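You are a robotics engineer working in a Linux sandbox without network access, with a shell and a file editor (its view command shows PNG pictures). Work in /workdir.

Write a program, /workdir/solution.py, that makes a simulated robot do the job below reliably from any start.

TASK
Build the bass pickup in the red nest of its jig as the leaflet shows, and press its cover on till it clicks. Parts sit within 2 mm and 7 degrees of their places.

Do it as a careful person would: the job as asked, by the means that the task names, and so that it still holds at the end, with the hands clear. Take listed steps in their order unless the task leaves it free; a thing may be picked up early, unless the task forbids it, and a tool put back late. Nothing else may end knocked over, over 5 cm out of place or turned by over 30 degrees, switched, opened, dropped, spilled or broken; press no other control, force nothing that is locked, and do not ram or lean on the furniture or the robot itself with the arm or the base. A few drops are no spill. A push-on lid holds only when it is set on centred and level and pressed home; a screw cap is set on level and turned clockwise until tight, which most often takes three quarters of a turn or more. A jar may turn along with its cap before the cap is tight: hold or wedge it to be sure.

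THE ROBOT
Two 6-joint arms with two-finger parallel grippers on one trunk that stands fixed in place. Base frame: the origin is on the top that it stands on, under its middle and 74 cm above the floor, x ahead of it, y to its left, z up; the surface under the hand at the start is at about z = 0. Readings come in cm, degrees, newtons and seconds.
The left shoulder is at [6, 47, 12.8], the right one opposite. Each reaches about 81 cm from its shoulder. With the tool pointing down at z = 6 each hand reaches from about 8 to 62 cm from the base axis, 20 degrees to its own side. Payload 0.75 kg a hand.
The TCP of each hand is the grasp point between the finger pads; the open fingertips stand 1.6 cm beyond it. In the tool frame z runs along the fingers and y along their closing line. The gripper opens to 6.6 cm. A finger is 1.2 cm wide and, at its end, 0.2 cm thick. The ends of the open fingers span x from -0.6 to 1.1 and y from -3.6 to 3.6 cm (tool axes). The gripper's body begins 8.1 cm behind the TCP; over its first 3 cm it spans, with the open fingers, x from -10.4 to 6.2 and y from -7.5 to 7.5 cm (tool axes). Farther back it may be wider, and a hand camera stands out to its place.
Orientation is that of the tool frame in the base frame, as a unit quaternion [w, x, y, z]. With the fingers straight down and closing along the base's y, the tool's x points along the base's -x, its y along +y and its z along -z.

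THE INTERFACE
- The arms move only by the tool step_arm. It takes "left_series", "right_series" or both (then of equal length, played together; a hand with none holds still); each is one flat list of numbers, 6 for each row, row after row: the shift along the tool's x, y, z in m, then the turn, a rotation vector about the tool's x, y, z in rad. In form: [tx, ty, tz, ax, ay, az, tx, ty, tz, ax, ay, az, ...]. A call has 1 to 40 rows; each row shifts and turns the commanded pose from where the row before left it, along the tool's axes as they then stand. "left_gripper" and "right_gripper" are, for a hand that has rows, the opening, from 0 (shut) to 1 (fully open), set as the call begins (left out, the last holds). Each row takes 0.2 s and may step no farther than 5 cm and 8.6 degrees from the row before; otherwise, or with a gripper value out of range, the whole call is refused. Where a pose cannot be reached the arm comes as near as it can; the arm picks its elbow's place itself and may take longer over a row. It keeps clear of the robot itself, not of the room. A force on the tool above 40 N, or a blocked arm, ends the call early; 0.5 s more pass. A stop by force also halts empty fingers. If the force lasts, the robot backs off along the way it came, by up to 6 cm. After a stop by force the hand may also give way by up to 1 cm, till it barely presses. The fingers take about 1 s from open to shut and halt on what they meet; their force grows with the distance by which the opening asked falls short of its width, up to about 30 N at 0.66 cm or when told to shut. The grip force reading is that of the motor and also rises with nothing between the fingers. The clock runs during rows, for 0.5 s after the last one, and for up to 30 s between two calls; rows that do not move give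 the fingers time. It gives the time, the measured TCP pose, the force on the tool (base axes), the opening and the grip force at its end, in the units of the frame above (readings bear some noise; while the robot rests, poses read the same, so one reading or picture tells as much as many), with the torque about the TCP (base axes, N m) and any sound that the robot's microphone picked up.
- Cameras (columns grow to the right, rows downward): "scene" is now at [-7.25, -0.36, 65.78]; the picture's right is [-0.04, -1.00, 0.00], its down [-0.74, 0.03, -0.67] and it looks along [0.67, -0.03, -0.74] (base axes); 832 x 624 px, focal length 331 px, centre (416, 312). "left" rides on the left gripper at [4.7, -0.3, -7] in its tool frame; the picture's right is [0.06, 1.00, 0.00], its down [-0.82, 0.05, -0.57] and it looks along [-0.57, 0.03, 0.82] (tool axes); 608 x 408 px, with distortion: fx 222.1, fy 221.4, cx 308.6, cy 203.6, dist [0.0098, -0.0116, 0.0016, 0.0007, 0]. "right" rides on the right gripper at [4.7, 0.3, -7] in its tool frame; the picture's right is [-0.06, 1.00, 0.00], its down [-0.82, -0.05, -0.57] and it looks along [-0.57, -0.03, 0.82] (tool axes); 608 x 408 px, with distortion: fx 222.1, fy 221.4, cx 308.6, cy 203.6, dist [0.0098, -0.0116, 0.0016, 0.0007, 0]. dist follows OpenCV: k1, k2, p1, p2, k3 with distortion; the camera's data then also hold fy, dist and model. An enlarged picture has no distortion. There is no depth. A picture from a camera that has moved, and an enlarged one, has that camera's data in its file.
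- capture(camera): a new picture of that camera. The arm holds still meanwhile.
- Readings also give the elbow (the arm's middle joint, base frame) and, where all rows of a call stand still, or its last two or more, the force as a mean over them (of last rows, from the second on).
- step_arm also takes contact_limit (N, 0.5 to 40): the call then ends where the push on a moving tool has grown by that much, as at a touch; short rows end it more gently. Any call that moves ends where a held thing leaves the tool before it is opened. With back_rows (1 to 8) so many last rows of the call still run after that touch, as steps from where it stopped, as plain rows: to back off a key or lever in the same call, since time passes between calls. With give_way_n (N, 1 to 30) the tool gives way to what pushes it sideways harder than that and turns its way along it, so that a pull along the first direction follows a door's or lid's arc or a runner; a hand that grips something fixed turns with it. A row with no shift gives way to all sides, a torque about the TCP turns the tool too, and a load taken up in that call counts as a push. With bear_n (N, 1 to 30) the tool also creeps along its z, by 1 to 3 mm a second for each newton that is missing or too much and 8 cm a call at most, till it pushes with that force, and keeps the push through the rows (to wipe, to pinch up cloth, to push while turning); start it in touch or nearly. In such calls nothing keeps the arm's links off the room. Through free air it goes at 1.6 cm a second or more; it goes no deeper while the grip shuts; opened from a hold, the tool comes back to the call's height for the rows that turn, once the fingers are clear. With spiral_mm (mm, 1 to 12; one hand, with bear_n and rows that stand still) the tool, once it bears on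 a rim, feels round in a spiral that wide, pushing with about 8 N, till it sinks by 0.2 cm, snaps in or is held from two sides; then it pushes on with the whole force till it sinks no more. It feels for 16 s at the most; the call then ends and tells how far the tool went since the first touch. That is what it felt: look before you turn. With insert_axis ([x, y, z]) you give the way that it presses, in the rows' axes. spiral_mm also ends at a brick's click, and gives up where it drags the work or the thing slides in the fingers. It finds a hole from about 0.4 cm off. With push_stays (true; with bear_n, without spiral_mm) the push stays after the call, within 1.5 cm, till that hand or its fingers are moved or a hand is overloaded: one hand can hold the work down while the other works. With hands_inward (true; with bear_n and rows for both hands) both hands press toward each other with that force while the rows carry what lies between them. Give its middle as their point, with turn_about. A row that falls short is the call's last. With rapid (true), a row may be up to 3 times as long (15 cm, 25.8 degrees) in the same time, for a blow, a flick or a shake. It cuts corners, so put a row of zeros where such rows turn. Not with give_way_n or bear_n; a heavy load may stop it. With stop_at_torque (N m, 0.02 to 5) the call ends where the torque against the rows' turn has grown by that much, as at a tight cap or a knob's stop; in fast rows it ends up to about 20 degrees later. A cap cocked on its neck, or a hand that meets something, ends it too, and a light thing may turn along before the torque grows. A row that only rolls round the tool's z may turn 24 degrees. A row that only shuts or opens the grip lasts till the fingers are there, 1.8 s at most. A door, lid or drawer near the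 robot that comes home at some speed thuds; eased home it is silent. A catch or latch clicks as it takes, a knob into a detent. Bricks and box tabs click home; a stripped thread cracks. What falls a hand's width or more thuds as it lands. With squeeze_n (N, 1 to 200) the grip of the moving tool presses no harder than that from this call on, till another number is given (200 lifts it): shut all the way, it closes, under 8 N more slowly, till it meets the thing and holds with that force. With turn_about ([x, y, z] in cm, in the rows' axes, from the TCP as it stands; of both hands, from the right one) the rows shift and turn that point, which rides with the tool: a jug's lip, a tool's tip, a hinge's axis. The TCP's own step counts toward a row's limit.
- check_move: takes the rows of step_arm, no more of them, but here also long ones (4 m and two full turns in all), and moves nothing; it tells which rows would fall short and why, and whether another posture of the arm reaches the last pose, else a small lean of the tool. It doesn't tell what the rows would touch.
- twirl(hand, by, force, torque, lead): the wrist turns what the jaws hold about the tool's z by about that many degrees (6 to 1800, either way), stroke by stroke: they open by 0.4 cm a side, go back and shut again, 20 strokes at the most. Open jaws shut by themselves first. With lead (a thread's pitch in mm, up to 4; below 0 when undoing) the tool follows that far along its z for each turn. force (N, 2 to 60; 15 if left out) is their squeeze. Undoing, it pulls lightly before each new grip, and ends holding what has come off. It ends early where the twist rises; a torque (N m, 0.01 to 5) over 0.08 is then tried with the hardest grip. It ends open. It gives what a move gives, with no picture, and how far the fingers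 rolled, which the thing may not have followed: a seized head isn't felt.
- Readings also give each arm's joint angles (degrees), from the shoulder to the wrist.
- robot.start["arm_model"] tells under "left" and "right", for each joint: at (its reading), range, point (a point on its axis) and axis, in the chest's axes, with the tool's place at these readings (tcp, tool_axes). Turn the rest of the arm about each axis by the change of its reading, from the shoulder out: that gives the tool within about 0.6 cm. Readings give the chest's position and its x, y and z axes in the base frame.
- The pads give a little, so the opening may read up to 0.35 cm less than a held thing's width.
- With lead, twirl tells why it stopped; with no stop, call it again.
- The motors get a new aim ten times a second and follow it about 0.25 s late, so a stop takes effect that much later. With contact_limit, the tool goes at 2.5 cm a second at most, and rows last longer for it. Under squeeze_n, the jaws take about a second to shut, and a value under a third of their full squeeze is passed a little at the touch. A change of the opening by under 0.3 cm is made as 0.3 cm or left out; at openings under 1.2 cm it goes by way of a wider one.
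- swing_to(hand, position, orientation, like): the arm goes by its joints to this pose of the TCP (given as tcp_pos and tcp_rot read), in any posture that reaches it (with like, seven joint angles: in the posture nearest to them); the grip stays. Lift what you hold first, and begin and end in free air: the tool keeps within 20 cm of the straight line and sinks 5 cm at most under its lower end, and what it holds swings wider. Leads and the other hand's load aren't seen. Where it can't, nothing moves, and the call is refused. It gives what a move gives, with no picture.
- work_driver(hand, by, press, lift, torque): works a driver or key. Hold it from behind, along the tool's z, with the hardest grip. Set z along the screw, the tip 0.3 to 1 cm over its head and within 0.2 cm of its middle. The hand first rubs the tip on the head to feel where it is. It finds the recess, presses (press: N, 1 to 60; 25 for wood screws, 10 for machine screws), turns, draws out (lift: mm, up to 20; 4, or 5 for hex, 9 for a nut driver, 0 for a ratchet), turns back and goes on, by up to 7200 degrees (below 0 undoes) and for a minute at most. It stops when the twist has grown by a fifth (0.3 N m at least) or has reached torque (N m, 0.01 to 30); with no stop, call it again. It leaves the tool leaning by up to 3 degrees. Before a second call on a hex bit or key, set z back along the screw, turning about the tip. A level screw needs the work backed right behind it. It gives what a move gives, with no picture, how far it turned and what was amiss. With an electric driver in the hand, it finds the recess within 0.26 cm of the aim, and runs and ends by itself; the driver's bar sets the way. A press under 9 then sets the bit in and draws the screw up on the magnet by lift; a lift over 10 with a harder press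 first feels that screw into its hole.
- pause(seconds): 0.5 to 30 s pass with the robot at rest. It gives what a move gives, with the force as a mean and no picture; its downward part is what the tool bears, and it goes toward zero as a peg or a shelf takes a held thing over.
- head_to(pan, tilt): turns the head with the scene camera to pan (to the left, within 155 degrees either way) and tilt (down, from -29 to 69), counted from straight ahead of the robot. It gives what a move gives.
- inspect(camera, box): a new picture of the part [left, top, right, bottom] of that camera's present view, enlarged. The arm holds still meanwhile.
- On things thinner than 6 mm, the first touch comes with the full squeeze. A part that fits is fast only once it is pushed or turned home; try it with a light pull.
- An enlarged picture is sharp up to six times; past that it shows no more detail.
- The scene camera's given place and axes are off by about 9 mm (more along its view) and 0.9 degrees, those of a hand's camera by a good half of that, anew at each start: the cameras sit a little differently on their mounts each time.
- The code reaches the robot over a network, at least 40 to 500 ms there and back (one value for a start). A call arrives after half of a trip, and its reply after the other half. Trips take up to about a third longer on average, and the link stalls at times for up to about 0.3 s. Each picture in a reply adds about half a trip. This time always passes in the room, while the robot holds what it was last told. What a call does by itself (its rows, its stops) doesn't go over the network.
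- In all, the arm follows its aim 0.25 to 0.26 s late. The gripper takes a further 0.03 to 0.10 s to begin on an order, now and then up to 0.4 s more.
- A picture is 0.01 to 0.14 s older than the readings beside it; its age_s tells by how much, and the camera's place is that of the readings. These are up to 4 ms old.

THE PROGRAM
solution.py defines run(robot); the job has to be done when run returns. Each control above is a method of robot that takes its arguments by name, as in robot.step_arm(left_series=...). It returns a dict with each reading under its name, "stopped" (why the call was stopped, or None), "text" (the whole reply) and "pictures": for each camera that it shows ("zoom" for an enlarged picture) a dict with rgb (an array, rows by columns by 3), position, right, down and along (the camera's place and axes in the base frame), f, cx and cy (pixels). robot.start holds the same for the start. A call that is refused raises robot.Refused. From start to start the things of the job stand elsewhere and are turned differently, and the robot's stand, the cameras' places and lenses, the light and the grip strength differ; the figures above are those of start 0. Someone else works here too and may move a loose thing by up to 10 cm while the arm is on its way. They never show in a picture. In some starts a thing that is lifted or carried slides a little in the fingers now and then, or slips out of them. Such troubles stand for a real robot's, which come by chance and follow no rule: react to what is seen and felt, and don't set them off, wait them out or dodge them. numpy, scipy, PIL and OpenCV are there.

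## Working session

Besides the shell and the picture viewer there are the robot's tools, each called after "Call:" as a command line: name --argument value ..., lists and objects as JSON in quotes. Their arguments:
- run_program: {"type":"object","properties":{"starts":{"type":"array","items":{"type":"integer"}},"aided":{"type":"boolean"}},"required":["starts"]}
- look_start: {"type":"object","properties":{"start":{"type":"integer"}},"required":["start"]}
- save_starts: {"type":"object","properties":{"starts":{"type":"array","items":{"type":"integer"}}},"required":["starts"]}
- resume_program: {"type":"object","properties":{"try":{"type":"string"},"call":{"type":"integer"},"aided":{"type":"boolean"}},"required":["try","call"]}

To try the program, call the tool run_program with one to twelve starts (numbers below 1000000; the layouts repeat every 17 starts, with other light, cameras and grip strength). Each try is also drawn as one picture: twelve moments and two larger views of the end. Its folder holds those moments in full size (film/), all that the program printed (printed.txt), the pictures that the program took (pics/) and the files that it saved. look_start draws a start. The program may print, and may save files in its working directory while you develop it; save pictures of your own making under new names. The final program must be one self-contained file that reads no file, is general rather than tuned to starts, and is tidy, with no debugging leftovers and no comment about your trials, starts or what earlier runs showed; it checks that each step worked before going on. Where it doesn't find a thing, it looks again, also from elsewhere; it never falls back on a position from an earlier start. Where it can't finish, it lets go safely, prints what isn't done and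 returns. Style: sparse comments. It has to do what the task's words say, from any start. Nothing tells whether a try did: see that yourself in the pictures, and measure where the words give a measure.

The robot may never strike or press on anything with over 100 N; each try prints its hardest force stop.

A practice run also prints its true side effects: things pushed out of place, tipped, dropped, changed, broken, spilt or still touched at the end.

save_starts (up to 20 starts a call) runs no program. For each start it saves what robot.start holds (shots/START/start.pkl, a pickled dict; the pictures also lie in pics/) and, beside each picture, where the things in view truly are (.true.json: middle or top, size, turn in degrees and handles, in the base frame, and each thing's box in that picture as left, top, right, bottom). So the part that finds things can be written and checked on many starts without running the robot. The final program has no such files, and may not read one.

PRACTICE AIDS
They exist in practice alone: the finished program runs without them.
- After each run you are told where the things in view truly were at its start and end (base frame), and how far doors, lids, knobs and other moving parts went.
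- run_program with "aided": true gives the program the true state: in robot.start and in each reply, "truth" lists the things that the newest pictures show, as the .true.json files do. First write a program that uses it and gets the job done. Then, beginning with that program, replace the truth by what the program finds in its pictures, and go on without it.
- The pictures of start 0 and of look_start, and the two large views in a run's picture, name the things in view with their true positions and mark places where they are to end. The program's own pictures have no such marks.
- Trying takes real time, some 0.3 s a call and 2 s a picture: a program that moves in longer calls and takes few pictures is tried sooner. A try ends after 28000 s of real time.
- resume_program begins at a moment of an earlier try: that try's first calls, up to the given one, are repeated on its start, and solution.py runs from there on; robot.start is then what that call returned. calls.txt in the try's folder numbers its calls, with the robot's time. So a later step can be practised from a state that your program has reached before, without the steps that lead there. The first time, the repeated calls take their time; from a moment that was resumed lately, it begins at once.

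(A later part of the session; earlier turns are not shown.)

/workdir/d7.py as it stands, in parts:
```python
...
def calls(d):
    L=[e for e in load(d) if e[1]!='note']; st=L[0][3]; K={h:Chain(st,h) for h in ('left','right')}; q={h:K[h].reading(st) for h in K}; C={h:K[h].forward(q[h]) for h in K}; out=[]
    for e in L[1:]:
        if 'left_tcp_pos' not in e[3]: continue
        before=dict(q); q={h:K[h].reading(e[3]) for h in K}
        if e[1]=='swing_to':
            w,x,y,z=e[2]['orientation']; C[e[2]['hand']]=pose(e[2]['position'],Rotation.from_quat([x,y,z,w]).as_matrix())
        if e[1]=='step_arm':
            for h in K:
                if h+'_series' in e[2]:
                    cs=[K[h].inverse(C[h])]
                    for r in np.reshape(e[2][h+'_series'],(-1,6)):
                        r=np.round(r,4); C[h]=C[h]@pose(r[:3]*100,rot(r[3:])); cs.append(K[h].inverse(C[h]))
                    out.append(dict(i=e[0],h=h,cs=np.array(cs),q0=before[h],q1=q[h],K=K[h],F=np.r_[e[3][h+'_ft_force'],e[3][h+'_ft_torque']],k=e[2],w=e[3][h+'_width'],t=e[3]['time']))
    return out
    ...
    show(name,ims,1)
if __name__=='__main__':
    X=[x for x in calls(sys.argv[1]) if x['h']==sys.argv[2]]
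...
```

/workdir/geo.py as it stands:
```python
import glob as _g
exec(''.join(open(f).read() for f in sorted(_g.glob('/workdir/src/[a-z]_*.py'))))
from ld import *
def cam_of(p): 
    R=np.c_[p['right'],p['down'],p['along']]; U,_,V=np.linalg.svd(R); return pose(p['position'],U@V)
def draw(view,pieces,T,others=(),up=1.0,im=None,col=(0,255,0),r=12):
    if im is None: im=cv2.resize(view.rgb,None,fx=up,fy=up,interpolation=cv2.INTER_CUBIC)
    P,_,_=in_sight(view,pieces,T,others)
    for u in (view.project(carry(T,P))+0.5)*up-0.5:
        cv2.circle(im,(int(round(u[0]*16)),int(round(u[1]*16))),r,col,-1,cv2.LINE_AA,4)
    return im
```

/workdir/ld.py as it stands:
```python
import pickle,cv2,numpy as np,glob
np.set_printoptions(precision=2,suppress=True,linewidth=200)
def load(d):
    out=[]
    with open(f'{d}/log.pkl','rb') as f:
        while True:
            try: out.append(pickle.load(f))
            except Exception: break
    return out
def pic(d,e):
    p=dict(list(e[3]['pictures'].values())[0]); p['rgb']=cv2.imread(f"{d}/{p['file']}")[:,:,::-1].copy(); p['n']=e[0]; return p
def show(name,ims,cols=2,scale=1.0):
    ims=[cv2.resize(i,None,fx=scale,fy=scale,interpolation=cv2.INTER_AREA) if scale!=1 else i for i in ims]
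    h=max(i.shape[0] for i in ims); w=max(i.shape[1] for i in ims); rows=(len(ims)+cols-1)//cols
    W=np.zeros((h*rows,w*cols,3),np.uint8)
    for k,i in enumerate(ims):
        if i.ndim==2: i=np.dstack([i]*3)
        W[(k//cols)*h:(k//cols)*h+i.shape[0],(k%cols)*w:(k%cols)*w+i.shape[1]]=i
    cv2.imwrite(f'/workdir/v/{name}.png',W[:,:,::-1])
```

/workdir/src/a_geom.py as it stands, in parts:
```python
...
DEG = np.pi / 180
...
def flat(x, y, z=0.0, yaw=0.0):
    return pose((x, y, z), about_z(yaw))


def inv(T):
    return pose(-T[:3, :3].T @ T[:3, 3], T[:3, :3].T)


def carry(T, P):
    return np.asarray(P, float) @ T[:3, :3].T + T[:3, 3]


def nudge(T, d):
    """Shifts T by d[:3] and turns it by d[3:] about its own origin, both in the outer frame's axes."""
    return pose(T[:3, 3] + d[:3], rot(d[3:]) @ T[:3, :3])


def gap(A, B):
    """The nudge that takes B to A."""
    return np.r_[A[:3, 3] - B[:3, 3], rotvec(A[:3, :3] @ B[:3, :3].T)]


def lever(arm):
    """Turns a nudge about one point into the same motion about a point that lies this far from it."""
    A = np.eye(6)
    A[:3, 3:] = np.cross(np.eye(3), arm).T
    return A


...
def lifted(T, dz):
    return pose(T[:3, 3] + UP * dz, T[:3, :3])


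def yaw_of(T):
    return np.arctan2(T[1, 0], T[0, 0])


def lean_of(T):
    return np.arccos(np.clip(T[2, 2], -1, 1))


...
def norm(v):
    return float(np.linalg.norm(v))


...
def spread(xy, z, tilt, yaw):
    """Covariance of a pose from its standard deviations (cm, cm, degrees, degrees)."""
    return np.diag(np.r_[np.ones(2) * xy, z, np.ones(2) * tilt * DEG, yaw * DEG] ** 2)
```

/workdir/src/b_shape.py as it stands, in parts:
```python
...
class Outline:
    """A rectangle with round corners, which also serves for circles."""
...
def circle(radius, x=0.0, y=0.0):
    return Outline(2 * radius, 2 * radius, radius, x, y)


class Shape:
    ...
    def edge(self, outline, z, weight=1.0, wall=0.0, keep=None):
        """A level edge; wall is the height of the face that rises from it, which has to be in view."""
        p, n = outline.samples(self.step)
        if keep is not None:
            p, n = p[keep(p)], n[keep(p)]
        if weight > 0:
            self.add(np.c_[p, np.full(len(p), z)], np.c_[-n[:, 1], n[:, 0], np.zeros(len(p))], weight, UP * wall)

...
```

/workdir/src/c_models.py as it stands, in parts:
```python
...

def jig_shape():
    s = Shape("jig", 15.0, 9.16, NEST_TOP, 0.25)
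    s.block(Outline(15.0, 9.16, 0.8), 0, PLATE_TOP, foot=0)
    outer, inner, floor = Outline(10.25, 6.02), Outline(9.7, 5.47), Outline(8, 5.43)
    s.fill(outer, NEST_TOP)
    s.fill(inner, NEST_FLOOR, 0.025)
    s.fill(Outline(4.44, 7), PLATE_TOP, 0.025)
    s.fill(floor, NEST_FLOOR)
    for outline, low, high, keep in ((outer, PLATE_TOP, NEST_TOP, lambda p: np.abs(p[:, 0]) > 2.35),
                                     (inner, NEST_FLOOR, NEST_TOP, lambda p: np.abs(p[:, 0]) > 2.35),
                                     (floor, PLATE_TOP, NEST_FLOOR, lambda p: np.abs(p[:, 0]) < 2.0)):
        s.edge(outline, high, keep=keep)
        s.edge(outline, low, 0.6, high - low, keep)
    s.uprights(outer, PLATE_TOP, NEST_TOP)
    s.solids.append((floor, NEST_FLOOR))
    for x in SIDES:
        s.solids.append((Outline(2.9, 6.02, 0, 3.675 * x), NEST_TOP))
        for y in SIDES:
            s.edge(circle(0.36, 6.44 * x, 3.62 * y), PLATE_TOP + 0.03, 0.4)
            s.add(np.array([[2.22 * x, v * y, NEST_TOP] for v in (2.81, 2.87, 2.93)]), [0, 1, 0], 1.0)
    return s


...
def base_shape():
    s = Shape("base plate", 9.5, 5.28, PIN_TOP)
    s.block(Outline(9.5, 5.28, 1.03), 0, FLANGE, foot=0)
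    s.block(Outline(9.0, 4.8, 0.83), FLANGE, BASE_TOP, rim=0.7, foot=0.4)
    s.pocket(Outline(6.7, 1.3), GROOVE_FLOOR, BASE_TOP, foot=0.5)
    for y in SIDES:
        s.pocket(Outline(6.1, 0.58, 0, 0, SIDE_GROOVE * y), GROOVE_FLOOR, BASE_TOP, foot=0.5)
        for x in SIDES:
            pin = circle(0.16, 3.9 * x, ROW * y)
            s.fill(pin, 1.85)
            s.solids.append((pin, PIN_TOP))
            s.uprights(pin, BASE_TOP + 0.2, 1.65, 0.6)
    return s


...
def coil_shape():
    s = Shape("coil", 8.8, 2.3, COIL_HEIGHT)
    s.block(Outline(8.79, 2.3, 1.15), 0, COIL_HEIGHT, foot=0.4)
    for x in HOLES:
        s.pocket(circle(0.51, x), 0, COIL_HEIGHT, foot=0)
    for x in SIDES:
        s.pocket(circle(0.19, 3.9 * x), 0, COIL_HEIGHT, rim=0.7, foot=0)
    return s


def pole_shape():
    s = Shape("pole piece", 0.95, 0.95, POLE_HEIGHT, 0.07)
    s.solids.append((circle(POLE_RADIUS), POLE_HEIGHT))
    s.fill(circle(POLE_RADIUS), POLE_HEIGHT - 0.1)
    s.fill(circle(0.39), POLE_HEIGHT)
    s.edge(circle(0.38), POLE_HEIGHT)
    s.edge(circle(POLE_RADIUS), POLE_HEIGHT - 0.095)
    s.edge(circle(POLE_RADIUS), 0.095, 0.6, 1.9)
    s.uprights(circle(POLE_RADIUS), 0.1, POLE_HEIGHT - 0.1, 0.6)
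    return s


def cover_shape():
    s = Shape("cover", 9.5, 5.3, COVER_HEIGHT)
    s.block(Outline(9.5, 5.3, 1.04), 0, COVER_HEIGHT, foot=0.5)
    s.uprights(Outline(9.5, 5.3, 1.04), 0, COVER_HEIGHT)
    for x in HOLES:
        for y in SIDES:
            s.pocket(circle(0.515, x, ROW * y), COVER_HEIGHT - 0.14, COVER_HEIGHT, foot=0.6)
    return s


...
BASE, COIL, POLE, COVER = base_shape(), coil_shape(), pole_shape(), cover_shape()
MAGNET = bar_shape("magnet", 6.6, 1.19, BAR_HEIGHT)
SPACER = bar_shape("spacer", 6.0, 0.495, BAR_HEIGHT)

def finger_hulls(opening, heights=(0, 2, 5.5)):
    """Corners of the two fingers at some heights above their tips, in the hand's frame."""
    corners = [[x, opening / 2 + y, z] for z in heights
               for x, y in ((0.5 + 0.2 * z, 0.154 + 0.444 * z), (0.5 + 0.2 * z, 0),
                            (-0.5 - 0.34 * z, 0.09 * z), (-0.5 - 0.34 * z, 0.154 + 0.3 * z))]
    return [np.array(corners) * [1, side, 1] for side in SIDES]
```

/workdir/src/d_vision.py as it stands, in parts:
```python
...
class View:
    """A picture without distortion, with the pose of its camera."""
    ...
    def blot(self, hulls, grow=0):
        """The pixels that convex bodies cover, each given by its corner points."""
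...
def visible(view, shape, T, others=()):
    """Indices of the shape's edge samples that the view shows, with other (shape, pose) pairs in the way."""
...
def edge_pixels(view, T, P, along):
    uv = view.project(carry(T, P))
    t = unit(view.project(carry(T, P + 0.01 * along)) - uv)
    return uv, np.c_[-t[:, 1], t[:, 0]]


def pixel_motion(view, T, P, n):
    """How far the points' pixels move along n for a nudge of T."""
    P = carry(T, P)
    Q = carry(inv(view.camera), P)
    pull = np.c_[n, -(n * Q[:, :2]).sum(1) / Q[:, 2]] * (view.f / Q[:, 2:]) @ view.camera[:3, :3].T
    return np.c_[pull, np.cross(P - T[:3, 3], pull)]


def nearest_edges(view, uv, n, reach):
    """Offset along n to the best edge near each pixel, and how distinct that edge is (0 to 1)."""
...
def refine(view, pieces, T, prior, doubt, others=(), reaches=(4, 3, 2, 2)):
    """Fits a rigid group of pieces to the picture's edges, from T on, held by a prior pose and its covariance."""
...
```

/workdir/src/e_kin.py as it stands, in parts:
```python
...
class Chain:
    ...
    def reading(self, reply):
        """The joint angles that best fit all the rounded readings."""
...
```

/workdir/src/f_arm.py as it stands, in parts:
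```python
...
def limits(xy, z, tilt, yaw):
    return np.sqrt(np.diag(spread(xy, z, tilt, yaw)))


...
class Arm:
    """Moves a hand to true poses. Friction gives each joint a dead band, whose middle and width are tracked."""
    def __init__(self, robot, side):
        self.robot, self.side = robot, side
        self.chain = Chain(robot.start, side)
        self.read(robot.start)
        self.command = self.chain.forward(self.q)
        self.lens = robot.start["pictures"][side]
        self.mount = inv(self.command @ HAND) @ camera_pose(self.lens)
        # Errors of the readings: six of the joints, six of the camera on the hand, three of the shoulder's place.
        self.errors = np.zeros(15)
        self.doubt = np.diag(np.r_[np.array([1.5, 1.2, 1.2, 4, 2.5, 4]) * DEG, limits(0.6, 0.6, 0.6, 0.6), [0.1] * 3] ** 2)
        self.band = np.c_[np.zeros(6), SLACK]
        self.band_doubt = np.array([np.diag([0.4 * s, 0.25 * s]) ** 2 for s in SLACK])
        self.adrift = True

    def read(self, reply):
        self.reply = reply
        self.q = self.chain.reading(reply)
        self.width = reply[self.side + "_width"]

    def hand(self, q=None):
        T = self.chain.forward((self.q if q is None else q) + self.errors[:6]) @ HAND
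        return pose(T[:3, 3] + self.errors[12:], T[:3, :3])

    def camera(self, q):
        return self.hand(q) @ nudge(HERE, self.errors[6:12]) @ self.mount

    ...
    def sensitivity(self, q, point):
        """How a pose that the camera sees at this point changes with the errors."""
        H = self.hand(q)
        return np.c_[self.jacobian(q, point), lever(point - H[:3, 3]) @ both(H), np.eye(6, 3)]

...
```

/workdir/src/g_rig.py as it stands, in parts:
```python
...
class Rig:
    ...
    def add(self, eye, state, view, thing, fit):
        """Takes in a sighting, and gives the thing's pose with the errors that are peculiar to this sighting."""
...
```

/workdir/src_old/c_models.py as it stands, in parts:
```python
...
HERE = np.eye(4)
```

```bash
cd /workdir && sed -n 60,260p runs/009_start0/trace.txt | grep -v "travel\|in hand\|sight" | cut -c1-110
```

```text
  82  measure base plate 0.87 534 0.59 [-0.31 -0.42  1.12  0.05 -0.04 -0.03]
  82 MOVE magnet left 0.69 [34.73 -4.28 -0.  ] G [-1.    0.    0.42  0.    0.    0.  ] 2.19 0.00
  90   trim 4 [ 0.29 -0.08  2.02  0.5   0.07 -0.09]
  91   sink 0.70 0.60 [-0.43  1.15]
  92   sink 0.22 -0.08 [0.19 0.34]
  93   sink 0.30 0.05 [0.06 0.65]
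  95   trim 2 [-0.06 -0.29 -0.16 -0.34 -0.41  0.28]
  95  at grasp 0.25 [ 0.06  0.29  0.16  0.34  0.41 -0.28]
  96  gripped 1.13 13.40 [ 0.18 -0.12  2.37  0.31  0.3  -0.39]
  99  measure base plate 0.78 312 0.05 [-0.38 -0.43  1.11  0.05 -0.03 -0.03]
 101  measure base plate 0.78 319 0.18 [-0.38 -0.42  1.07  0.06 -0.02 -0.04]
 108   trim 7 [-0.12 -0.22  0.29 -0.19  0.03  0.06]
 109   sink 0.35 0.29 [-0.9  1.4]
 110   sink 0.20 0.20 [-0.49  1.29]
 110  sunk magnet 0.00 [-0.49  1.29  0.02  0.68  0.29  0.02]
 113  measure magnet 0.83 136 4.63 [-0.7   1.07 -3.33 -0.55  0.68 -0.13]
 113 MOVE spacer left 0.67 [45.51 18.2  -0.  ] G [2.   0.   0.42 0.   0.   0.  ] 1.50 0.00
 119   trim 2 [ 0.43 -0.15 -0.4  -0.03 -0.05 -0.07]
 120   sink 0.70 0.61 [ 1.02 -0.64]
 121   sink 0.45 0.47 [-0.45 -0.28]
 123   trim 2 [ 0.46  0.09  0.16 -0.31 -0.56 -0.19]
 123  at grasp -0.02 [-0.46 -0.09 -0.16  0.31  0.56  0.19]
 124  gripped 0.43 15.80 [-0.95  0.31 -0.76  0.31  0.56  0.19]
 127  measure base plate 0.75 289 12.26 [ 0.88  0.15  1.03  0.06  0.01 -0.12]
 129  measure base plate 0.76 265 0.16 [ 0.97  0.16  1.01  0.05  0.03 -0.18]
 137   trim 7 [ 0.24 -0.19  1.17 -0.37 -0.3   0.08]
 138   sink 0.35 0.13 [-0.27 -0.44]
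 139   sink 0.28 0.12 [ 0.03 -0.64]
 140   sink 0.16 0.03 [ 0.16 -0.67]
 141   sink 0.13 0.02 [ 0.03 -0.8 ]
 141  sunk spacer 0.11 [ 0.03 -0.8   1.1   0.13  0.38 -0.08]
 143  measure base plate 0.72 254 1.34 [ 0.93  0.53  0.94  0.05  0.04 -0.18]
 151   trim 7 [ 0.6  -0.42  0.84 -0.22 -0.25  0.19]
 152   sink 0.35 0.26 [-0.1  -0.36]
 153   sink 0.17 0.13 [-0.33 -0.33]
 154   sink 0.04 -0.01 [ 0.03 -0.26]
 155   sink 0.05 0.11 [ 0.03 -0.41]
 155  sunk spacer -0.05 [ 0.03 -0.41 -0.52  0.47  0.33 -0.03]
 158  measure spacer 0.95 135 0.55 [-0.2  -0.06 -1.24  0.16  0.54 -0.21]
 158 MOVE spacer right 2.52 [ 15.82 -20.51  -0.01] G [  0.06   0.     0.63   0.   -24.87   0.  ] 1.50 0.00
 164   trim 1 [-0.21 -0.45  0.29  0.16  0.14 -0.04]
 165   sink 0.70 0.56 [-0.15  0.76]
 166   sink 0.43 0.44 [-0.14 -0.83]
 170   trim 3 [ 0.77  0.67 -0.58  1.08 -0.65  0.12]
 170  at grasp -0.01 [-0.77 -0.67  0.58 -1.08  0.65 -0.12]
 171  gripped 0.41 15.40 [-0.77 -0.57  0.68 -1.08  0.65 -0.12]
 174  measure base plate 0.77 226 1.28 [ 0.49  0.45  0.95  0.05  0.05 -0.21]
 176  measure base plate 0.73 221 0.04 [ 0.47  0.42  0.97  0.05  0.06 -0.22]
 184   trim 7 [-0.33  0.61  0.57  0.24 -0.38  0.22]
 185   sink 0.35 0.34 [ 0.27 -0.34]
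 186   sink 0.13 0.12 [ 0.69 -0.05]
 186  sunk spacer 0.00 [ 0.69 -0.05  0.03 -0.5   0.74 -0.  ]
 189  measure spacer 0.95 108 0.28 [-0.03 -0.07 -0.49 -0.07  0.9   0.06]
 189 MOVE coil left 0.03 [18.2  22.15  0.  ] G [0.  0.  0.5 0.  0.  0. ] 3.30 0.00
 195   trim 1 [-0.06  0.25  0.01 -0.37 -0.23 -0.11]
 196   sink 0.70 0.66 [-0.31 -0.4 ]
 197   sink 0.57 0.56 [-0.08 -0.57]
 201   trim 3 [-0.27  0.4   0.13 -0.24 -0.32  0.11]
 201  at grasp 0.01 [ 0.27 -0.4  -0.13  0.24  0.32 -0.11]
 202  gripped 2.28 13.60 [ 0.67 -0.7   0.07  0.24  0.32 -0.11]
 205  measure base plate 0.81 175 0.19 [ 0.37  0.43  0.97  0.05  0.06 -0.08]
 207  measure base plate 0.84 167 0.03 [ 0.36  0.44  0.95  0.05  0.05 -0.11]
 208   trim 1 [ 0.06 -0.22 -0.2   0.1   0.02 -0.01]
 209   sink 0.35 0.34 [0.29 0.07]
 210   sink 0.35 0.30 [ 0.   -0.61]
 211   sink 0.33 0.35 [-0.48  0.13]
 211  sunk coil -0.02 [-0.48  0.13 -0.16  0.55  0.62  0.01]
 214  measure coil 0.87 244 0.38 [ 0.28  0.38  0.44  0.15 -0.63 -0.02]
 214 MOVE coil left 1.52 [34.4  35.05  0.  ] G [0.   0.   0.88 0.   0.   0.  ] 3.30 0.45
 218   trim 0 [ 0.35  0.05  0.12  0.14  0.23 -0.29]
 219   sink 0.70 0.69 [ 0.15 -0.42]
 220   sink 0.17 0.22 [-0.54  0.17]
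 221   trim 1 [-0.07  0.16  0.14 -0.27 -0.6   0.21]
 221  at grasp -0.05 [ 0.07 -0.16 -0.14  0.27  0.6  -0.21]
 222  gripped 2.28 14.30 [ 0.51 -0.36  0.06  0.24  0.44 -0.12]
 225  measure base plate 0.83 104 0.51 [ 0.16  0.55  0.98  0.04  0.03 -0.04]
 227  measure base plate 0.77 101 0.25 [ 0.15  0.58  1.01  0.04  0.02 -0.18]
 235   trim 7 [ 0.24  0.49  0.9  -0.32  0.25 -0.05]
 236   sink 0.35 0.32 [-0.    0.04]
 237   sink 0.09 0.24 [-0.3   0.77]
 237  sunk coil -0.15 [-0.3   0.77  3.03  0.72  0.15 -0.03]
 240  measure coil 0.86 244 0.57 [ 0.64 -0.08 -0.31  0.24 -0.18  0.33]
 240 MOVE pole piece left 1.24 [44.53 12.19  0.  ] G [0.   0.   1.15 0.   0.   0.  ] 1.95 0.60
 245   trim 1 [-0.16  0.3   0.56  0.41 -0.38 -0.08]
 246   sink 0.70 0.62 [ 0.33 -0.56]
 247   sink 0.70 0.39 [ 0.42 -0.64]
 248   sink 0.39 0.24 [ 0.58 -0.73]
 249   sink 0.15 0.07 [-0.05 -0.28]
 250   sink 0.08 0.02 [-0.59  0.13]
 251   sink 0.06 -0.01 [ 0.19 -0.49]
 252   sink 0.07 0.02 [ 1.05 -0.72]
 254   trim 2 [-0.28 -0.19 -0.24 -0.32 -0.74  0.07]
 254  at grasp 0.05 [ 0.28  0.19  0.24  0.32  0.74 -0.07]
 255  gripped 0.84 16.10 [ 0.36  0.51  0.34  0.41  0.8  -0.07]
 258  measure coil 0.72 225 5.48 [ 0.19  0.5   0.24  0.17 -0.52  0.14]
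 260  measure coil 0.77 219 5.09 [ 0.19  0.46  0.05  0.2  -0.4   0.12]
 266   trim 6 [ 0.29 -0.13 -0.12 -0.31  0.3   0.45]
 267   sink 0.35 0.22 [-0.54  0.01]
 268   sink 0.35 0.08 [-0.54 -0.45]
 269   sink 0.35 0.14 [-0.14 -0.3 ]
 270   sink 0.35 0.10 [ 0.06 -0.7 ]
 271   sink 0.35 0.06 [-0.04 -0.8 ]
 272   sink 0.35 0.18 [-0.39 -0.04]
 273   sink 0.35 0.05 [-0.24 -0.99]
 274   sink 0.35 0.29 [-0.39 -0.02]
 275   sink 0.33 0.09 [-0.51 -0.3 ]
 276   sink 0.25 0.18 [-0.46 -0.09]
 277   sink 0.07 -0.04 [-0.46  0.07]
 278   sink 0.11 -0.01 [-0.46  0.27]
 278  sunk pole piece 0.12 [-0.46  0.27  7.18  1.1   0.5  -0.1 ]
 281  measure pole piece 0.77 123 0.93 [0.35 0.82 0.23 0.41 0.55 0.02]
 281 MOVE pole piece left 1.32 [19.66 14.15 -0.  ] G [0.   0.   1.15 0.   0.   0.  ] 1.95 0.65
 287   trim 2 [-0.36  0.17  0.04 -0.39 -0.   -0.09]
 288   sink 0.70 0.66 [ 0.42 -0.06]
 289   sink 0.70 0.69 [0.15 0.16]
 290   sink 0.11 0.25 [0.21 0.31]
 294   trim 3 [-0.04 -0.18  0.73 -1.37 -0.58  0.16]
 294  at grasp -0.14 [ 0.04  0.18 -0.73  1.37  0.58 -0.16]
 295  gripped 0.84 21.60 [ 0.05  0.31 -0.63  1.47  0.54 -0.16]
 298  measure coil 0.81 178 1.70 [ 0.66  0.43  0.09  0.2  -0.37  0.18]
 300  measure coil 0.79 174 0.08 [ 0.7   0.36  0.1   0.2  -0.35  0.15]
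 308   trim 7 [ 0.12  0.02  2.34 -0.11 -0.55 -2.41]
 309   sink 0.35 0.26 [0.2  0.42]
 310   sink 0.35 0.23 [-0.03  0.37]
 311   sink 0.35 0.22 [ 0.76 -0.21]
 312   sink 0.35 0.22 [0.36 0.39]
 313   sink 0.22 0.14 [0.79 0.04]
 314   sink 0.09 0.01 [0.72 0.14]
 315   sink 0.08 0.01 [0.7 0.2]
 315  sunk pole piece 0.07 [ 0.7   0.2   7.15  0.18  0.51 -0.01]
 318  measure pole piece 0.79 121 0.69 [ 0.45 -0.5  -0.32 -0.1  -0.91 -0.02]
 318 MOVE pole piece left 1.31 [35.6  25.34  0.  ] G [0.   0.   1.15 0.   0.   0.  ] 1.95 0.65
```

View /workdir/runs/009_start0/film.png

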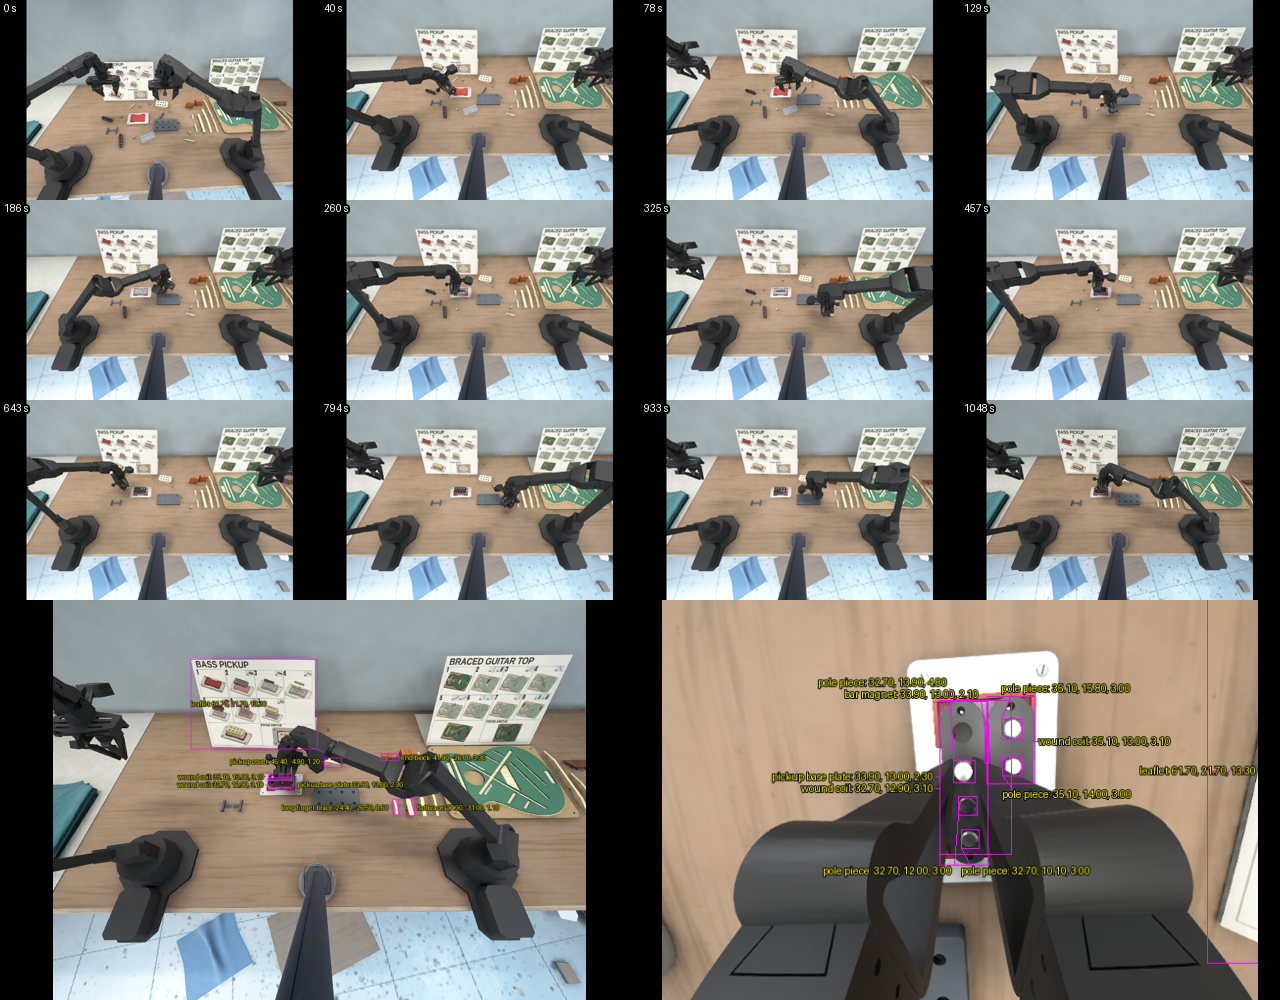

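```bash
cd /workdir && cat > ba.py <<'E'
"""Bundle adjustment of model dimensions from logged fits."""
import sys,re,collections
from geo import *
SRC=open('src/c_models.py').read()
def models(par):
    g=dict(globals()); s=SRC
    for k,v in par.items(): s=re.sub(rf'(?m)^{k} = [-\d.]+',f'{k} = {v!r}',s)
    exec(s,g); return {x.name:x for x in g.values() if isinstance(x,Shape)},g
PAR={m[1]:float(m[2]) for m in re.finditer(r'(?m)^([A-Z_]+) = ([-\d.]+)',SRC)}
class Fake:
    def __init__(s,st): s.start=st
def gather(d):
    L=load(d); st=L[0][3]
    for c in st['pictures']: st['pictures'][c]['rgb']=np.zeros((408,608,3))
    arms={h:Arm(Fake(st),h) for h in ('left','right')}; views=[]; last=None; got=set()
    for e in L:
        if e[1]!='note':
            if 'left_tcp_pos' in e[3]: rep=e[3]
            if e[1]=='inspect': last=e
        elif e[2]=='look':
            a=arms[e[3]['side']]
            if a not in got: a.mount=inv(e[3]['hand'])@e[3]['camera']; got.add(a)
            views.append(dict(arm=a,q=a.chain.reading(rep),e=last,hand=e[3]['hand'],cam=e[3]['camera'],width=e[3]['width'],fits=[],dev=np.zeros(6),d=d))
        elif e[2]=='fit' and e[3]['score']>.6: views[-1]['fits'].append(dict(e[3]))
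    return arms,[v for v in views if v['fits']]
def adjust(dirs,free,rounds=4):
    par=dict(PAR); views=[]; things=[]; arms=[]
    for d in dirs:
        A,V=gather(d); arms+=A.values(); views+=V; mine=[]
        for v in V:
            p=pic(d,v['e']); v['view']=View(p,v['cam']); v['view'].free=~v['view'].blot([carry(v['hand'],P) for P in finger_hulls(v['width'])],4); v['view'].rgb=None
            for f in v['fits']:
                T=f['T']; held=f['shape']!='jig' and not f['others'] and T[2,3]>1; f['local']=inv(f['camera'])@T
                f['occ']=[(n,inv(f['camera'])@U) for n,U in f['others']]
                kind='held' if held else 'table' if abs(T[2,3])<.25 and lean_of(T)<.05 else 'seat' if any(n=='jig' for n,_ in f['others']) and T[2,3]>1.2 and lean_of(T)<.05 else 'held'
                old=[t for t in mine if kind=='table' and t['kind']==kind and t['shape']==f['shape'] and norm(t['T'][:2,3]-T[:2,3])<.4 and (f['shape']=='jig' or v['e'][0]-t['n']<8)]
                if old: f['thing']=old[0]
                else: f['thing']=dict(kind=kind,shape=f['shape'],T=T if kind=='held' else flat(*T[:2,3],0,yaw_of(T)),n=v['e'][0]); mine.append(f['thing'])
        things+=mine
    Z={'base plate':1.4,'magnet':1.65,'spacer':1.65,'coil':2.55,'pole piece':1.95,'cover':1.6}
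    idx={}; 
    def slot(k,n):
        if k not in idx: a=sum(len(x) for x in idx.values()); idx[k]=np.arange(a,a+n)
        return idx[k]
    slot('par',len(free))
    for k in Z: slot(k,1)
    for a in arms: slot(a,15)
    for v in views: slot(id(v),6)
    for t in things: slot(id(t),6 if t['kind']=='held' else 3)
    N=sum(len(x) for x in idx.values())
    for it in range(rounds+2):
        S,_=models(par); dS=[]
        for k in free:
            for h in (1e-4,-1e-4):
                S2,_=models({**par,k:par[k]+h})
                if all(len(S2[n].P)==len(S[n].P) for n in S): break
            dS.append({n:(S2[n].P-S[n].P)/h for n in S})
        A=np.zeros((N,N)); b=np.zeros(N); sc=collections.defaultdict(list)
        def prior(s,cov,x): H=np.linalg.inv(cov); A[np.ix_(s,s)]+=H; b[s]-=H@x
        prior(idx['par'],np.eye(len(free))*.15**2,np.array([par[k]-PAR[k] for k in free]))
        for k in Z: prior(idx[k],np.eye(1),np.zeros(1))
        for a in arms: prior(idx[a],np.diag(np.r_[np.array([1.5,1.2,1.2,4,2.5,4])*DEG,limits(.03,.03,.3,.3),[.05]*3]**2),a.errors)
        for t in things: A[idx[id(t)],idx[id(t)]]+=1e-2
        for v in views:
            a=v['arm']; view=v['view']; prior(idx[id(v)],spread(.025,.025,.12,.08),v['dev'])
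            H=a.hand(v['q']); cam=nudge(H,v['dev'])@inv(H)@a.camera(v['q']); view.camera=cam
            for f in v['fits']:
                t=f['thing']; s=S[f['shape']]; T=t['T'] if t['kind']!='seat' else lifted(t['T'],Z[f['shape']])
                if t['kind']=='held' and it<2: T=t['T']=cam@f['local']
                # the picture is measured at the locally fitted pose
                occ=[(S[n],cam@U) for n,U in f['occ']]
                fit=refine(view,[(s,HERE)],cam@f['local'],cam@f['local'],spread(.1,.1,1,1),occ,(3,2,2)); U=fit.T; f['local']=inv(cam)@U; sc[f['shape']].append(fit.score)
                i=visible(view,s,U,occ)
                if len(i)<12: continue
                uv,n=edge_pixels(view,U,s.P[i],s.along[i]); off,dis=nearest_edges(view,uv,n,2.5); J=pixel_motion(view,U,s.P[i],n)
                w=s.weight[i]*dis/(1+(off/.7)**2)/(.6**2*max(1,len(i)/60))
                g=gap(U,T)
                if f['shape']=='pole piece': g[3:]=np.cross(T[:3,2],U[:3,2])
                r=off+J@g
                Jp=np.array([((d[f['shape']][i]@U[:3,:3].T)*J[:,:3]).sum(1) for d in dS]).T
                cols=[Jp,-J@a.sensitivity(v['q'],T[:3,3]),-J@lever(T[:3,3]-H[:3,3]),J if t['kind']=='held' else J[:,[0,1,5]]]; ss=[idx['par'],idx[a],idx[id(v)],idx[id(t)]]
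                if t['kind']=='seat': cols.append(J[:,[2]]); ss.append(idx[f['shape']])
                M=np.hstack(cols); ss=np.concatenate(ss); f['g']=g
                k=1 if it<2 else 1/(1+(np.abs(g[:3]).max()/.15)**4)
                A[np.ix_(ss,ss)]+=k*(M*w[:,None]).T@M; b[ss]+=k*M.T@(w*r)
        if it<2: A[idx['par'],idx['par']]+=1e9
        C=np.linalg.inv(A); x=C@b
        for k,dx in zip(free,x[idx['par']]): par[k]=float(par[k]+dx)
        for k in Z: Z[k]+=x[idx[k]][0]
        for a in arms: a.errors+=x[idx[a]]
        for v in views: v['dev']+=x[idx[id(v)]]
        for t in things:
            dx=x[idx[id(t)]]; t['T']=nudge(t['T'],dx if t['kind']=='held' else np.array([dx[0],dx[1],0,0,0,dx[2]]))
        print(it,{k:round(float(np.mean(x)),3) for k,x in sc.items()},flush=True)
    sd=np.sqrt(np.diag(C))
    for k,s in zip(free,sd[idx['par']]): print(f'{k:18s} {PAR[k]:7.3f} -> {par[k]:7.3f} +- {s:.3f}')
    print({k:(round(float(z),3),round(float(sd[idx[k]][0]),3)) for k,z in Z.items()})
    for a in arms: print(a.side,a.errors*np.r_[[57]*6,1,1,1,57,57,57,1,1,1])
    print('dev sd',np.std([v['dev'] for v in views],0)*[10,10,10,57,57,57])
    for t in things:
        if t['kind']=='table': print(t['shape'],t['T'][:2,3],end='; ')
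    return par,views,S
if __name__=='__main__':
    par,views,S=adjust(sys.argv[1:],list(PAR))
    pickle.dump(par,open('par.pkl','wb'))
E
cp src/c_models.py c_models_old.py
python3 - <<'E'
s=open('/workdir/src/c_models.py').read()
head='''PLATE_LENGTH = 15.0
PLATE_WIDTH = 9.16
PLATE_ROUND = 0.8
PLATE_TOP = 0.8
NEST_FLOOR = 1.4
NEST_TOP = 1.76
OUTER_L = 10.25
OUTER_W = 6.02
INNER_L = 9.7
INNER_W = 5.47
FLOOR_W = 5.43
GAP = 2.22
SCREW_X = 6.44
SCREW_Y = 3.62
SCREW_R = 0.36
SCREW_Z = 0.83
BASE_L = 9.5
BASE_W = 5.28
BASE_R = 1.03
FLANGE = 0.2
STEP_L = 9.0
STEP_W = 4.8
STEP_R = 0.83
GROOVE_FLOOR = 0.25
BASE_TOP = 0.55
MID_L = 6.7
MID_W = 1.3
SIDE_L = 6.1
SIDE_W = 0.58
SIDE_GROOVE = 1.99
PIN_TOP = 1.9
PIN_R = 0.16
PIN_X = 3.9
PIN_Y = 1.2
MAG_L = 6.6
MAG_W = 1.19
MAG_H = 0.92
SPA_L = 6.0
SPA_W = 0.495
BAR_HEIGHT = 0.92
COIL_L = 8.79
COIL_W = 2.3
COIL_HEIGHT = 1.2
COIL_HOLE = 0.51
PITCH = 1.9
COIL_PIN_R = 0.19
COIL_PIN_X = 3.9
POLE_HEIGHT = 2.1
POLE_RADIUS = 0.475
POLE_FACE = 0.38
POLE_CHAMFER = 0.095
COVER_HEIGHT = 2.3
COVER_L = 9.5
COVER_W = 5.3
COVER_R = 1.04
COVER_HOLE = 0.515
COVER_LID = 0.14
ROW = 1.2
HOLES = tuple(PITCH * k for k in (-1.5, -0.5, 0.5, 1.5))
'''
s=head+s[s.index('\n\ndef jig_shape'):]
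for a,b in [('Outline(15.0, 9.16, 0.8)','Outline(PLATE_LENGTH, PLATE_WIDTH, PLATE_ROUND)'),('Outline(10.25, 6.02), Outline(9.7, 5.47), Outline(8, 5.43)','Outline(OUTER_L, OUTER_W), Outline(INNER_L, INNER_W), Outline(8, FLOOR_W)'),
 ('circle(0.36, 6.44 * x, 3.62 * y), PLATE_TOP + 0.03','circle(SCREW_R, SCREW_X * x, SCREW_Y * y), SCREW_Z'),('[[2.22 * x, v * y','[[GAP * x, v * y'),
 ('Outline(9.5, 5.28, 1.03)','Outline(BASE_L, BASE_W, BASE_R)'),('Outline(9.0, 4.8, 0.83)','Outline(STEP_L, STEP_W, STEP_R)'),('Outline(6.7, 1.3)','Outline(MID_L, MID_W)'),('Outline(6.1, 0.58,','Outline(SIDE_L, SIDE_W,'),
 ('circle(0.16, 3.9 * x, ROW * y)','circle(PIN_R, PIN_X * x, PIN_Y * y)'),('Outline(8.79, 2.3, 1.15)','Outline(COIL_L, COIL_W, COIL_W / 2)'),('circle(0.51, x)','circle(COIL_HOLE, x)'),('circle(0.19, 3.9 * x)','circle(COIL_PIN_R, COIL_PIN_X * x)'),
 ('s.edge(circle(0.38)','s.edge(circle(POLE_FACE)'),('POLE_HEIGHT - 0.095','POLE_HEIGHT - POLE_CHAMFER'),('circle(POLE_RADIUS), 0.095','circle(POLE_RADIUS), POLE_CHAMFER'),('Outline(9.5, 5.3, 1.04)','Outline(COVER_L, COVER_W, COVER_R)'),('circle(0.515, x, ROW * y), COVER_HEIGHT - 0.14','circle(COVER_HOLE, x, ROW * y), COVER_HEIGHT - COVER_LID'),
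 ('"magnet", 6.6, 1.19, BAR_HEIGHT','"magnet", MAG_L, MAG_W, MAG_H'),('"spacer", 6.0, 0.495,','"spacer", SPA_L, SPA_W,')]:
    assert a in s,a; s=s.replace(a,b)
open('/workdir/src/c_models.py','w').write(s)
E
time python3 ba.py runs/009_start0
```

```text
0 {'jig': 0.88, 'base plate': 0.813, 'magnet': 0.879, 'spacer': 0.899, 'coil': 0.781, 'pole piece': 0.741}
1 {'jig': 0.88, 'base plate': 0.815, 'magnet': 0.878, 'spacer': 0.901, 'coil': 0.782, 'pole piece': 0.746}
2 {'jig': 0.88, 'base plate': 0.815, 'magnet': 0.878, 'spacer': 0.901, 'coil': 0.781, 'pole piece': 0.746}
3 {'jig': 0.891, 'base plate': 0.834, 'magnet': 0.879, 'spacer': 0.909, 'coil': 0.792, 'pole piece': 0.786}
4 {'jig': 0.893, 'base plate': 0.836, 'magnet': 0.887, 'spacer': 0.91, 'coil': 0.794, 'pole piece': 0.797}
5 {'jig': 0.895, 'base plate': 0.833, 'magnet': 0.902, 'spacer': 0.912, 'coil': 0.795, 'pole piece': 0.799}
PLATE_LENGTH        15.000 ->  14.926 +- 0.018
PLATE_WIDTH          9.160 ->   9.103 +- 0.011
PLATE_ROUND          0.800 ->   0.771 +- 0.009
PLATE_TOP            0.800 ->   0.836 +- 0.034
NEST_FLOOR           1.400 ->   1.446 +- 0.035
NEST_TOP             1.760 ->   1.785 +- 0.034
OUTER_L             10.250 ->  10.205 +- 0.012
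OUTER_W              6.020 ->   5.992 +- 0.008
INNER_L              9.700 ->   9.657 +- 0.012
INNER_W              5.470 ->   5.452 +- 0.007
FLOOR_W              5.430 ->   5.396 +- 0.008
GAP                  2.220 ->   2.207 +- 0.004
SCREW_X              6.440 ->   6.414 +- 0.008
SCREW_Y              3.620 ->   3.607 +- 0.005
SCREW_R              0.360 ->   0.363 +- 0.002
SCREW_Z              0.830 ->   0.868 +- 0.035
BASE_L               9.500 ->   9.495 +- 0.034
BASE_W               5.280 ->   5.270 +- 0.020
BASE_R               1.030 ->   1.011 +- 0.009
FLANGE               0.200 ->   0.289 +- 0.051
STEP_L               9.000 ->   9.012 +- 0.032
STEP_W               4.800 ->   4.773 +- 0.018
STEP_R               0.830 ->   0.824 +- 0.011
GROOVE_FLOOR         0.250 ->   0.303 +- 0.051
BASE_TOP             0.550 ->   0.600 +- 0.050
MID_L                6.700 ->   6.709 +- 0.025
MID_W                1.300 ->   1.286 +- 0.007
SIDE_L               6.100 ->   6.106 +- 0.023
SIDE_W               0.580 ->   0.576 +- 0.004
SIDE_GROOVE          1.990 ->   1.993 +- 0.007
PIN_TOP              1.900 ->   1.900 +- 0.150
PIN_R                0.160 ->   0.158 +- 0.004
PIN_X                3.900 ->   3.916 +- 0.016
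PIN_Y                1.200 ->   1.200 +- 0.007
MAG_L                6.600 ->   6.618 +- 0.034
MAG_W                1.190 ->   1.160 +- 0.006
MAG_H                0.920 ->   0.793 +- 0.049
SPA_L                6.000 ->   5.989 +- 0.021
SPA_W                0.495 ->   0.503 +- 0.002
BAR_HEIGHT           0.920 ->   0.944 +- 0.020
COIL_L               8.790 ->   8.745 +- 0.027
COIL_W               2.300 ->   2.290 +- 0.007
COIL_HEIGHT          1.200 ->   1.343 +- 0.029
COIL_HOLE            0.510 ->   0.507 +- 0.002
PITCH                1.900 ->   1.896 +- 0.006
COIL_PIN_R           0.190 ->   0.194 +- 0.001
COIL_PIN_X           3.900 ->   3.891 +- 0.012
POLE_HEIGHT          2.100 ->   2.141 +- 0.010
POLE_RADIUS          0.475 ->   0.476 +- 0.001
POLE_FACE            0.380 ->   0.391 +- 0.001
POLE_CHAMFER         0.095 ->   0.120 +- 0.002
COVER_HEIGHT         2.300 ->   2.300 +- 0.150
COVER_L              9.500 ->   9.500 +- 0.150
COVER_W              5.300 ->   5.300 +- 0.150
COVER_R              1.040 ->   1.040 +- 0.150
COVER_HOLE           0.515 ->   0.515 +- 0.150
COVER_LID            0.140 ->   0.140 +- 0.150
ROW                  1.200 ->   1.200 +- 0.150
{'base plate': (1.411, 0.021), 'magnet': (1.727, 0.038), 'spacer': (1.617, 0.048), 'coil': (2.515, 0.022), 'pole piece': (1.752, 0.088), 'cover': (1.6, 1.0)}
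left [-0.36  0.27 -0.63 -0.21  0.64  0.35 -0.02  0.02 -0.   -0.02 -0.25 -0.01  0.   -0.09 -0.03]
right [ 1.2   0.17 -0.07 -4.68  0.98  1.5  -0.    0.02 -0.04 -0.15 -0.18 -0.02 -0.    0.09 -0.04]
dev sd [0.13 0.14 0.29 0.06 0.05 0.03]
jig [33.71 12.63]; jig [33.72 12.64]; jig [33.69 12.61]; base plate [19.83  5.21]; magnet [34.65 -4.19]; spacer [45.56 18.15]; spacer [ 16.15 -20.58]; coil [18.17 21.98]; coil [34.44 34.91]; pole piece [44.46 12.07]; pole piece [19.61 14.03]; pole piece [35.61 25.18]; pole piece [46.78  4.7 ]; pole piece [ 20.68 -21.7 ]; pole piece [ 38.26 -10.84]; pole piece [ 28.89 -16.14]; 
real	1m35.204s
user	1m41.395s
sys	0m1.745s
```

```bash
cd /workdir && python3 - <<'E'
import json,glob,collections
S=collections.defaultdict(collections.Counter)
for f in glob.glob('shots/*/pics/*scene*.true.json')+glob.glob('shots/*/*scene*.true.json'):
    d=json.load(open(f)); d=d if isinstance(d,list) else d.get('things',d)
    for t in d:
        S[t['name']][(tuple(t.get('size',[])),t.get('middle',[0,0,0])[2])]+=1
for k,v in S.items(): print(k,v.most_common(4))
print(d[0])
E
cat runs/009_start0/printed.txt | tail -5; grep -n "measure\|sunk" runs/009_start0/trace.txt | tail -32 | cut -c1-120
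```

```text
pickup base plate [(((9.5, 5.3, 1.9), 0), 17)]
bar magnet [(((6.6, 1.2, 0.9), 0), 17)]
maple spacer [(((6.0, 0.5, 0.9), 0), 34)]
wound coil [(((8.8, 2.3, 1.2), 0), 34)]
pole piece [(((1.0, 0.9, 2.1), 0), 135)]
pickup cover [(((9.5, 5.3, 2.3), 0), 17)]
end block [(((1.5, 5.6, 6.6), 0), 8)]
long finger brace [(((5.8, 0.7, 1.2), 0), 1)]
neck block [(((2.6, 5.6, 5.8), 0), 1)]
leaflet [(((42.0, 19.3, 26.5), 0), 8)]
{'name': 'pickup base plate', 'centre': [39.4, 7.3, 1.8], 'size': [9.5, 5.3, 1.9], 'yaw': 140.0, 'tilt': 10, 'foot_top_z': [-0.1, 3.6], 'box': [359, 272, 406, 309]}
  File "solution.py", line 1591, in insert
    raise Trouble(f"the {shape.name} does not go in")
<run_path>.Trouble: the pole piece does not go in

calls 528 real 970s cpu 29s
227: 281  measure pole piece 0.77 123 0.93 [0.35 0.82 0.23 0.41 0.55 0.02]
242: 298  measure coil 0.81 178 1.70 [ 0.66  0.43  0.09  0.2  -0.37  0.18]
245: 300  measure coil 0.79 174 0.08 [ 0.7   0.36  0.1   0.2  -0.35  0.15]
254: 315  sunk pole piece 0.07 [ 0.7   0.2   7.15  0.18  0.51 -0.01]
256: 318  measure pole piece 0.79 121 0.69 [ 0.45 -0.5  -0.32 -0.1  -0.91 -0.02]
271: 334  measure coil 0.71 169 3.89 [ 1.02 -0.33  0.11  0.21 -0.34  0.32]
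274: 336  measure coil 0.78 160 0.07 [ 1.06 -0.35  0.1   0.21 -0.35  0.4 ]
280: 348  sunk pole piece 0.04 [ 0.8  -0.41  6.89  0.79  0.38 -0.13]
282: 351  measure pole piece 0.77 129 0.93 [-0.07 -0.94  0.3  -0.23 -0.13  0.04]
296: 368  measure coil 0.75 152 2.91 [ 0.8  -0.89  0.09  0.22 -0.36  0.1 ]
299: 370  measure coil 0.81 138 0.38 [ 0.82 -0.87  0.04  0.23 -0.38 -0.  ]
306: 383  sunk pole piece 0.01 [ 0.61 -0.23  6.56  0.14  0.35  0.26]
308: 386  measure pole piece 0.81 144 0.80 [-0.32 -0.38  1.31 -0.52  0.44  0.02]
324: 406  measure coil 0.61 189 1.00 [ 0.7  -0.3  -0.27  0.24 -0.19  0.05]
327: 408  measure coil 0.74 183 0.12 [ 0.66 -0.3  -0.25  0.24 -0.21  0.03]
334: 416  sunk pole piece 0.09 [0.3  0.23 7.36 0.13 0.74 0.25]
336: 419  measure pole piece 0.62 85 2.76 [-0.   -0.94  1.97  1.62  0.96 -0.  ]
351: 436  measure coil 0.77 168 2.95 [ 0.73 -0.94 -0.21  0.25 -0.19  0.2 ]
354: 438  measure coil 0.67 173 0.12 [ 0.68 -0.95 -0.21  0.25 -0.18  0.32]
361: 451  sunk pole piece 0.16 [-0.02  0.6   8.06 -0.33  0.37 -0.22]
364: 453  measure coil 0.70 173 7.31 [-0.27 -0.47 -0.18  0.24 -0.17  0.23]
371: 459  sunk pole piece 0.09 [ 0.21  0.8   7.37 -0.6  -0.14 -0.04]
373: 462  measure pole piece 0.45 108 1.10 [ 0.01 -0.37 -1.02  1.06  1.3  -0.  ]
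389: 478  measure coil 0.75 153 10.16 [ 0.73 -1.25 -0.15  0.25 -0.17  0.19]
392: 480  measure coil 0.67 151 0.06 [ 0.77 -1.32 -0.15  0.25 -0.17  0.22]
399: 493  sunk pole piece 1.32 [ 0.07  0.54 19.72 -0.59  0.47  0.33]
402: 495  measure coil 0.67 150 3.44 [ 0.17 -0.98 -0.16  0.24 -0.18  0.48]
408: 507  sunk pole piece 1.34 [ 0.98  0.86 19.91  0.21 -0.35  0.13]
411: 509  measure coil 0.70 152 0.33 [ 0.32 -0.94 -0.15  0.24 -0.19  0.64]
415: 519  sunk pole piece 2.12 [ 0.46 -0.03 27.69  0.01  0.15 -0.05]
418: 521  measure coil 0.67 143 1.94 [-0.13 -0.67 -0.16  0.24 -0.19  0.47]
422: 528  sunk pole piece 1.59 [-0.1   0.75 22.36 -0.06  0.43  0.24]
```

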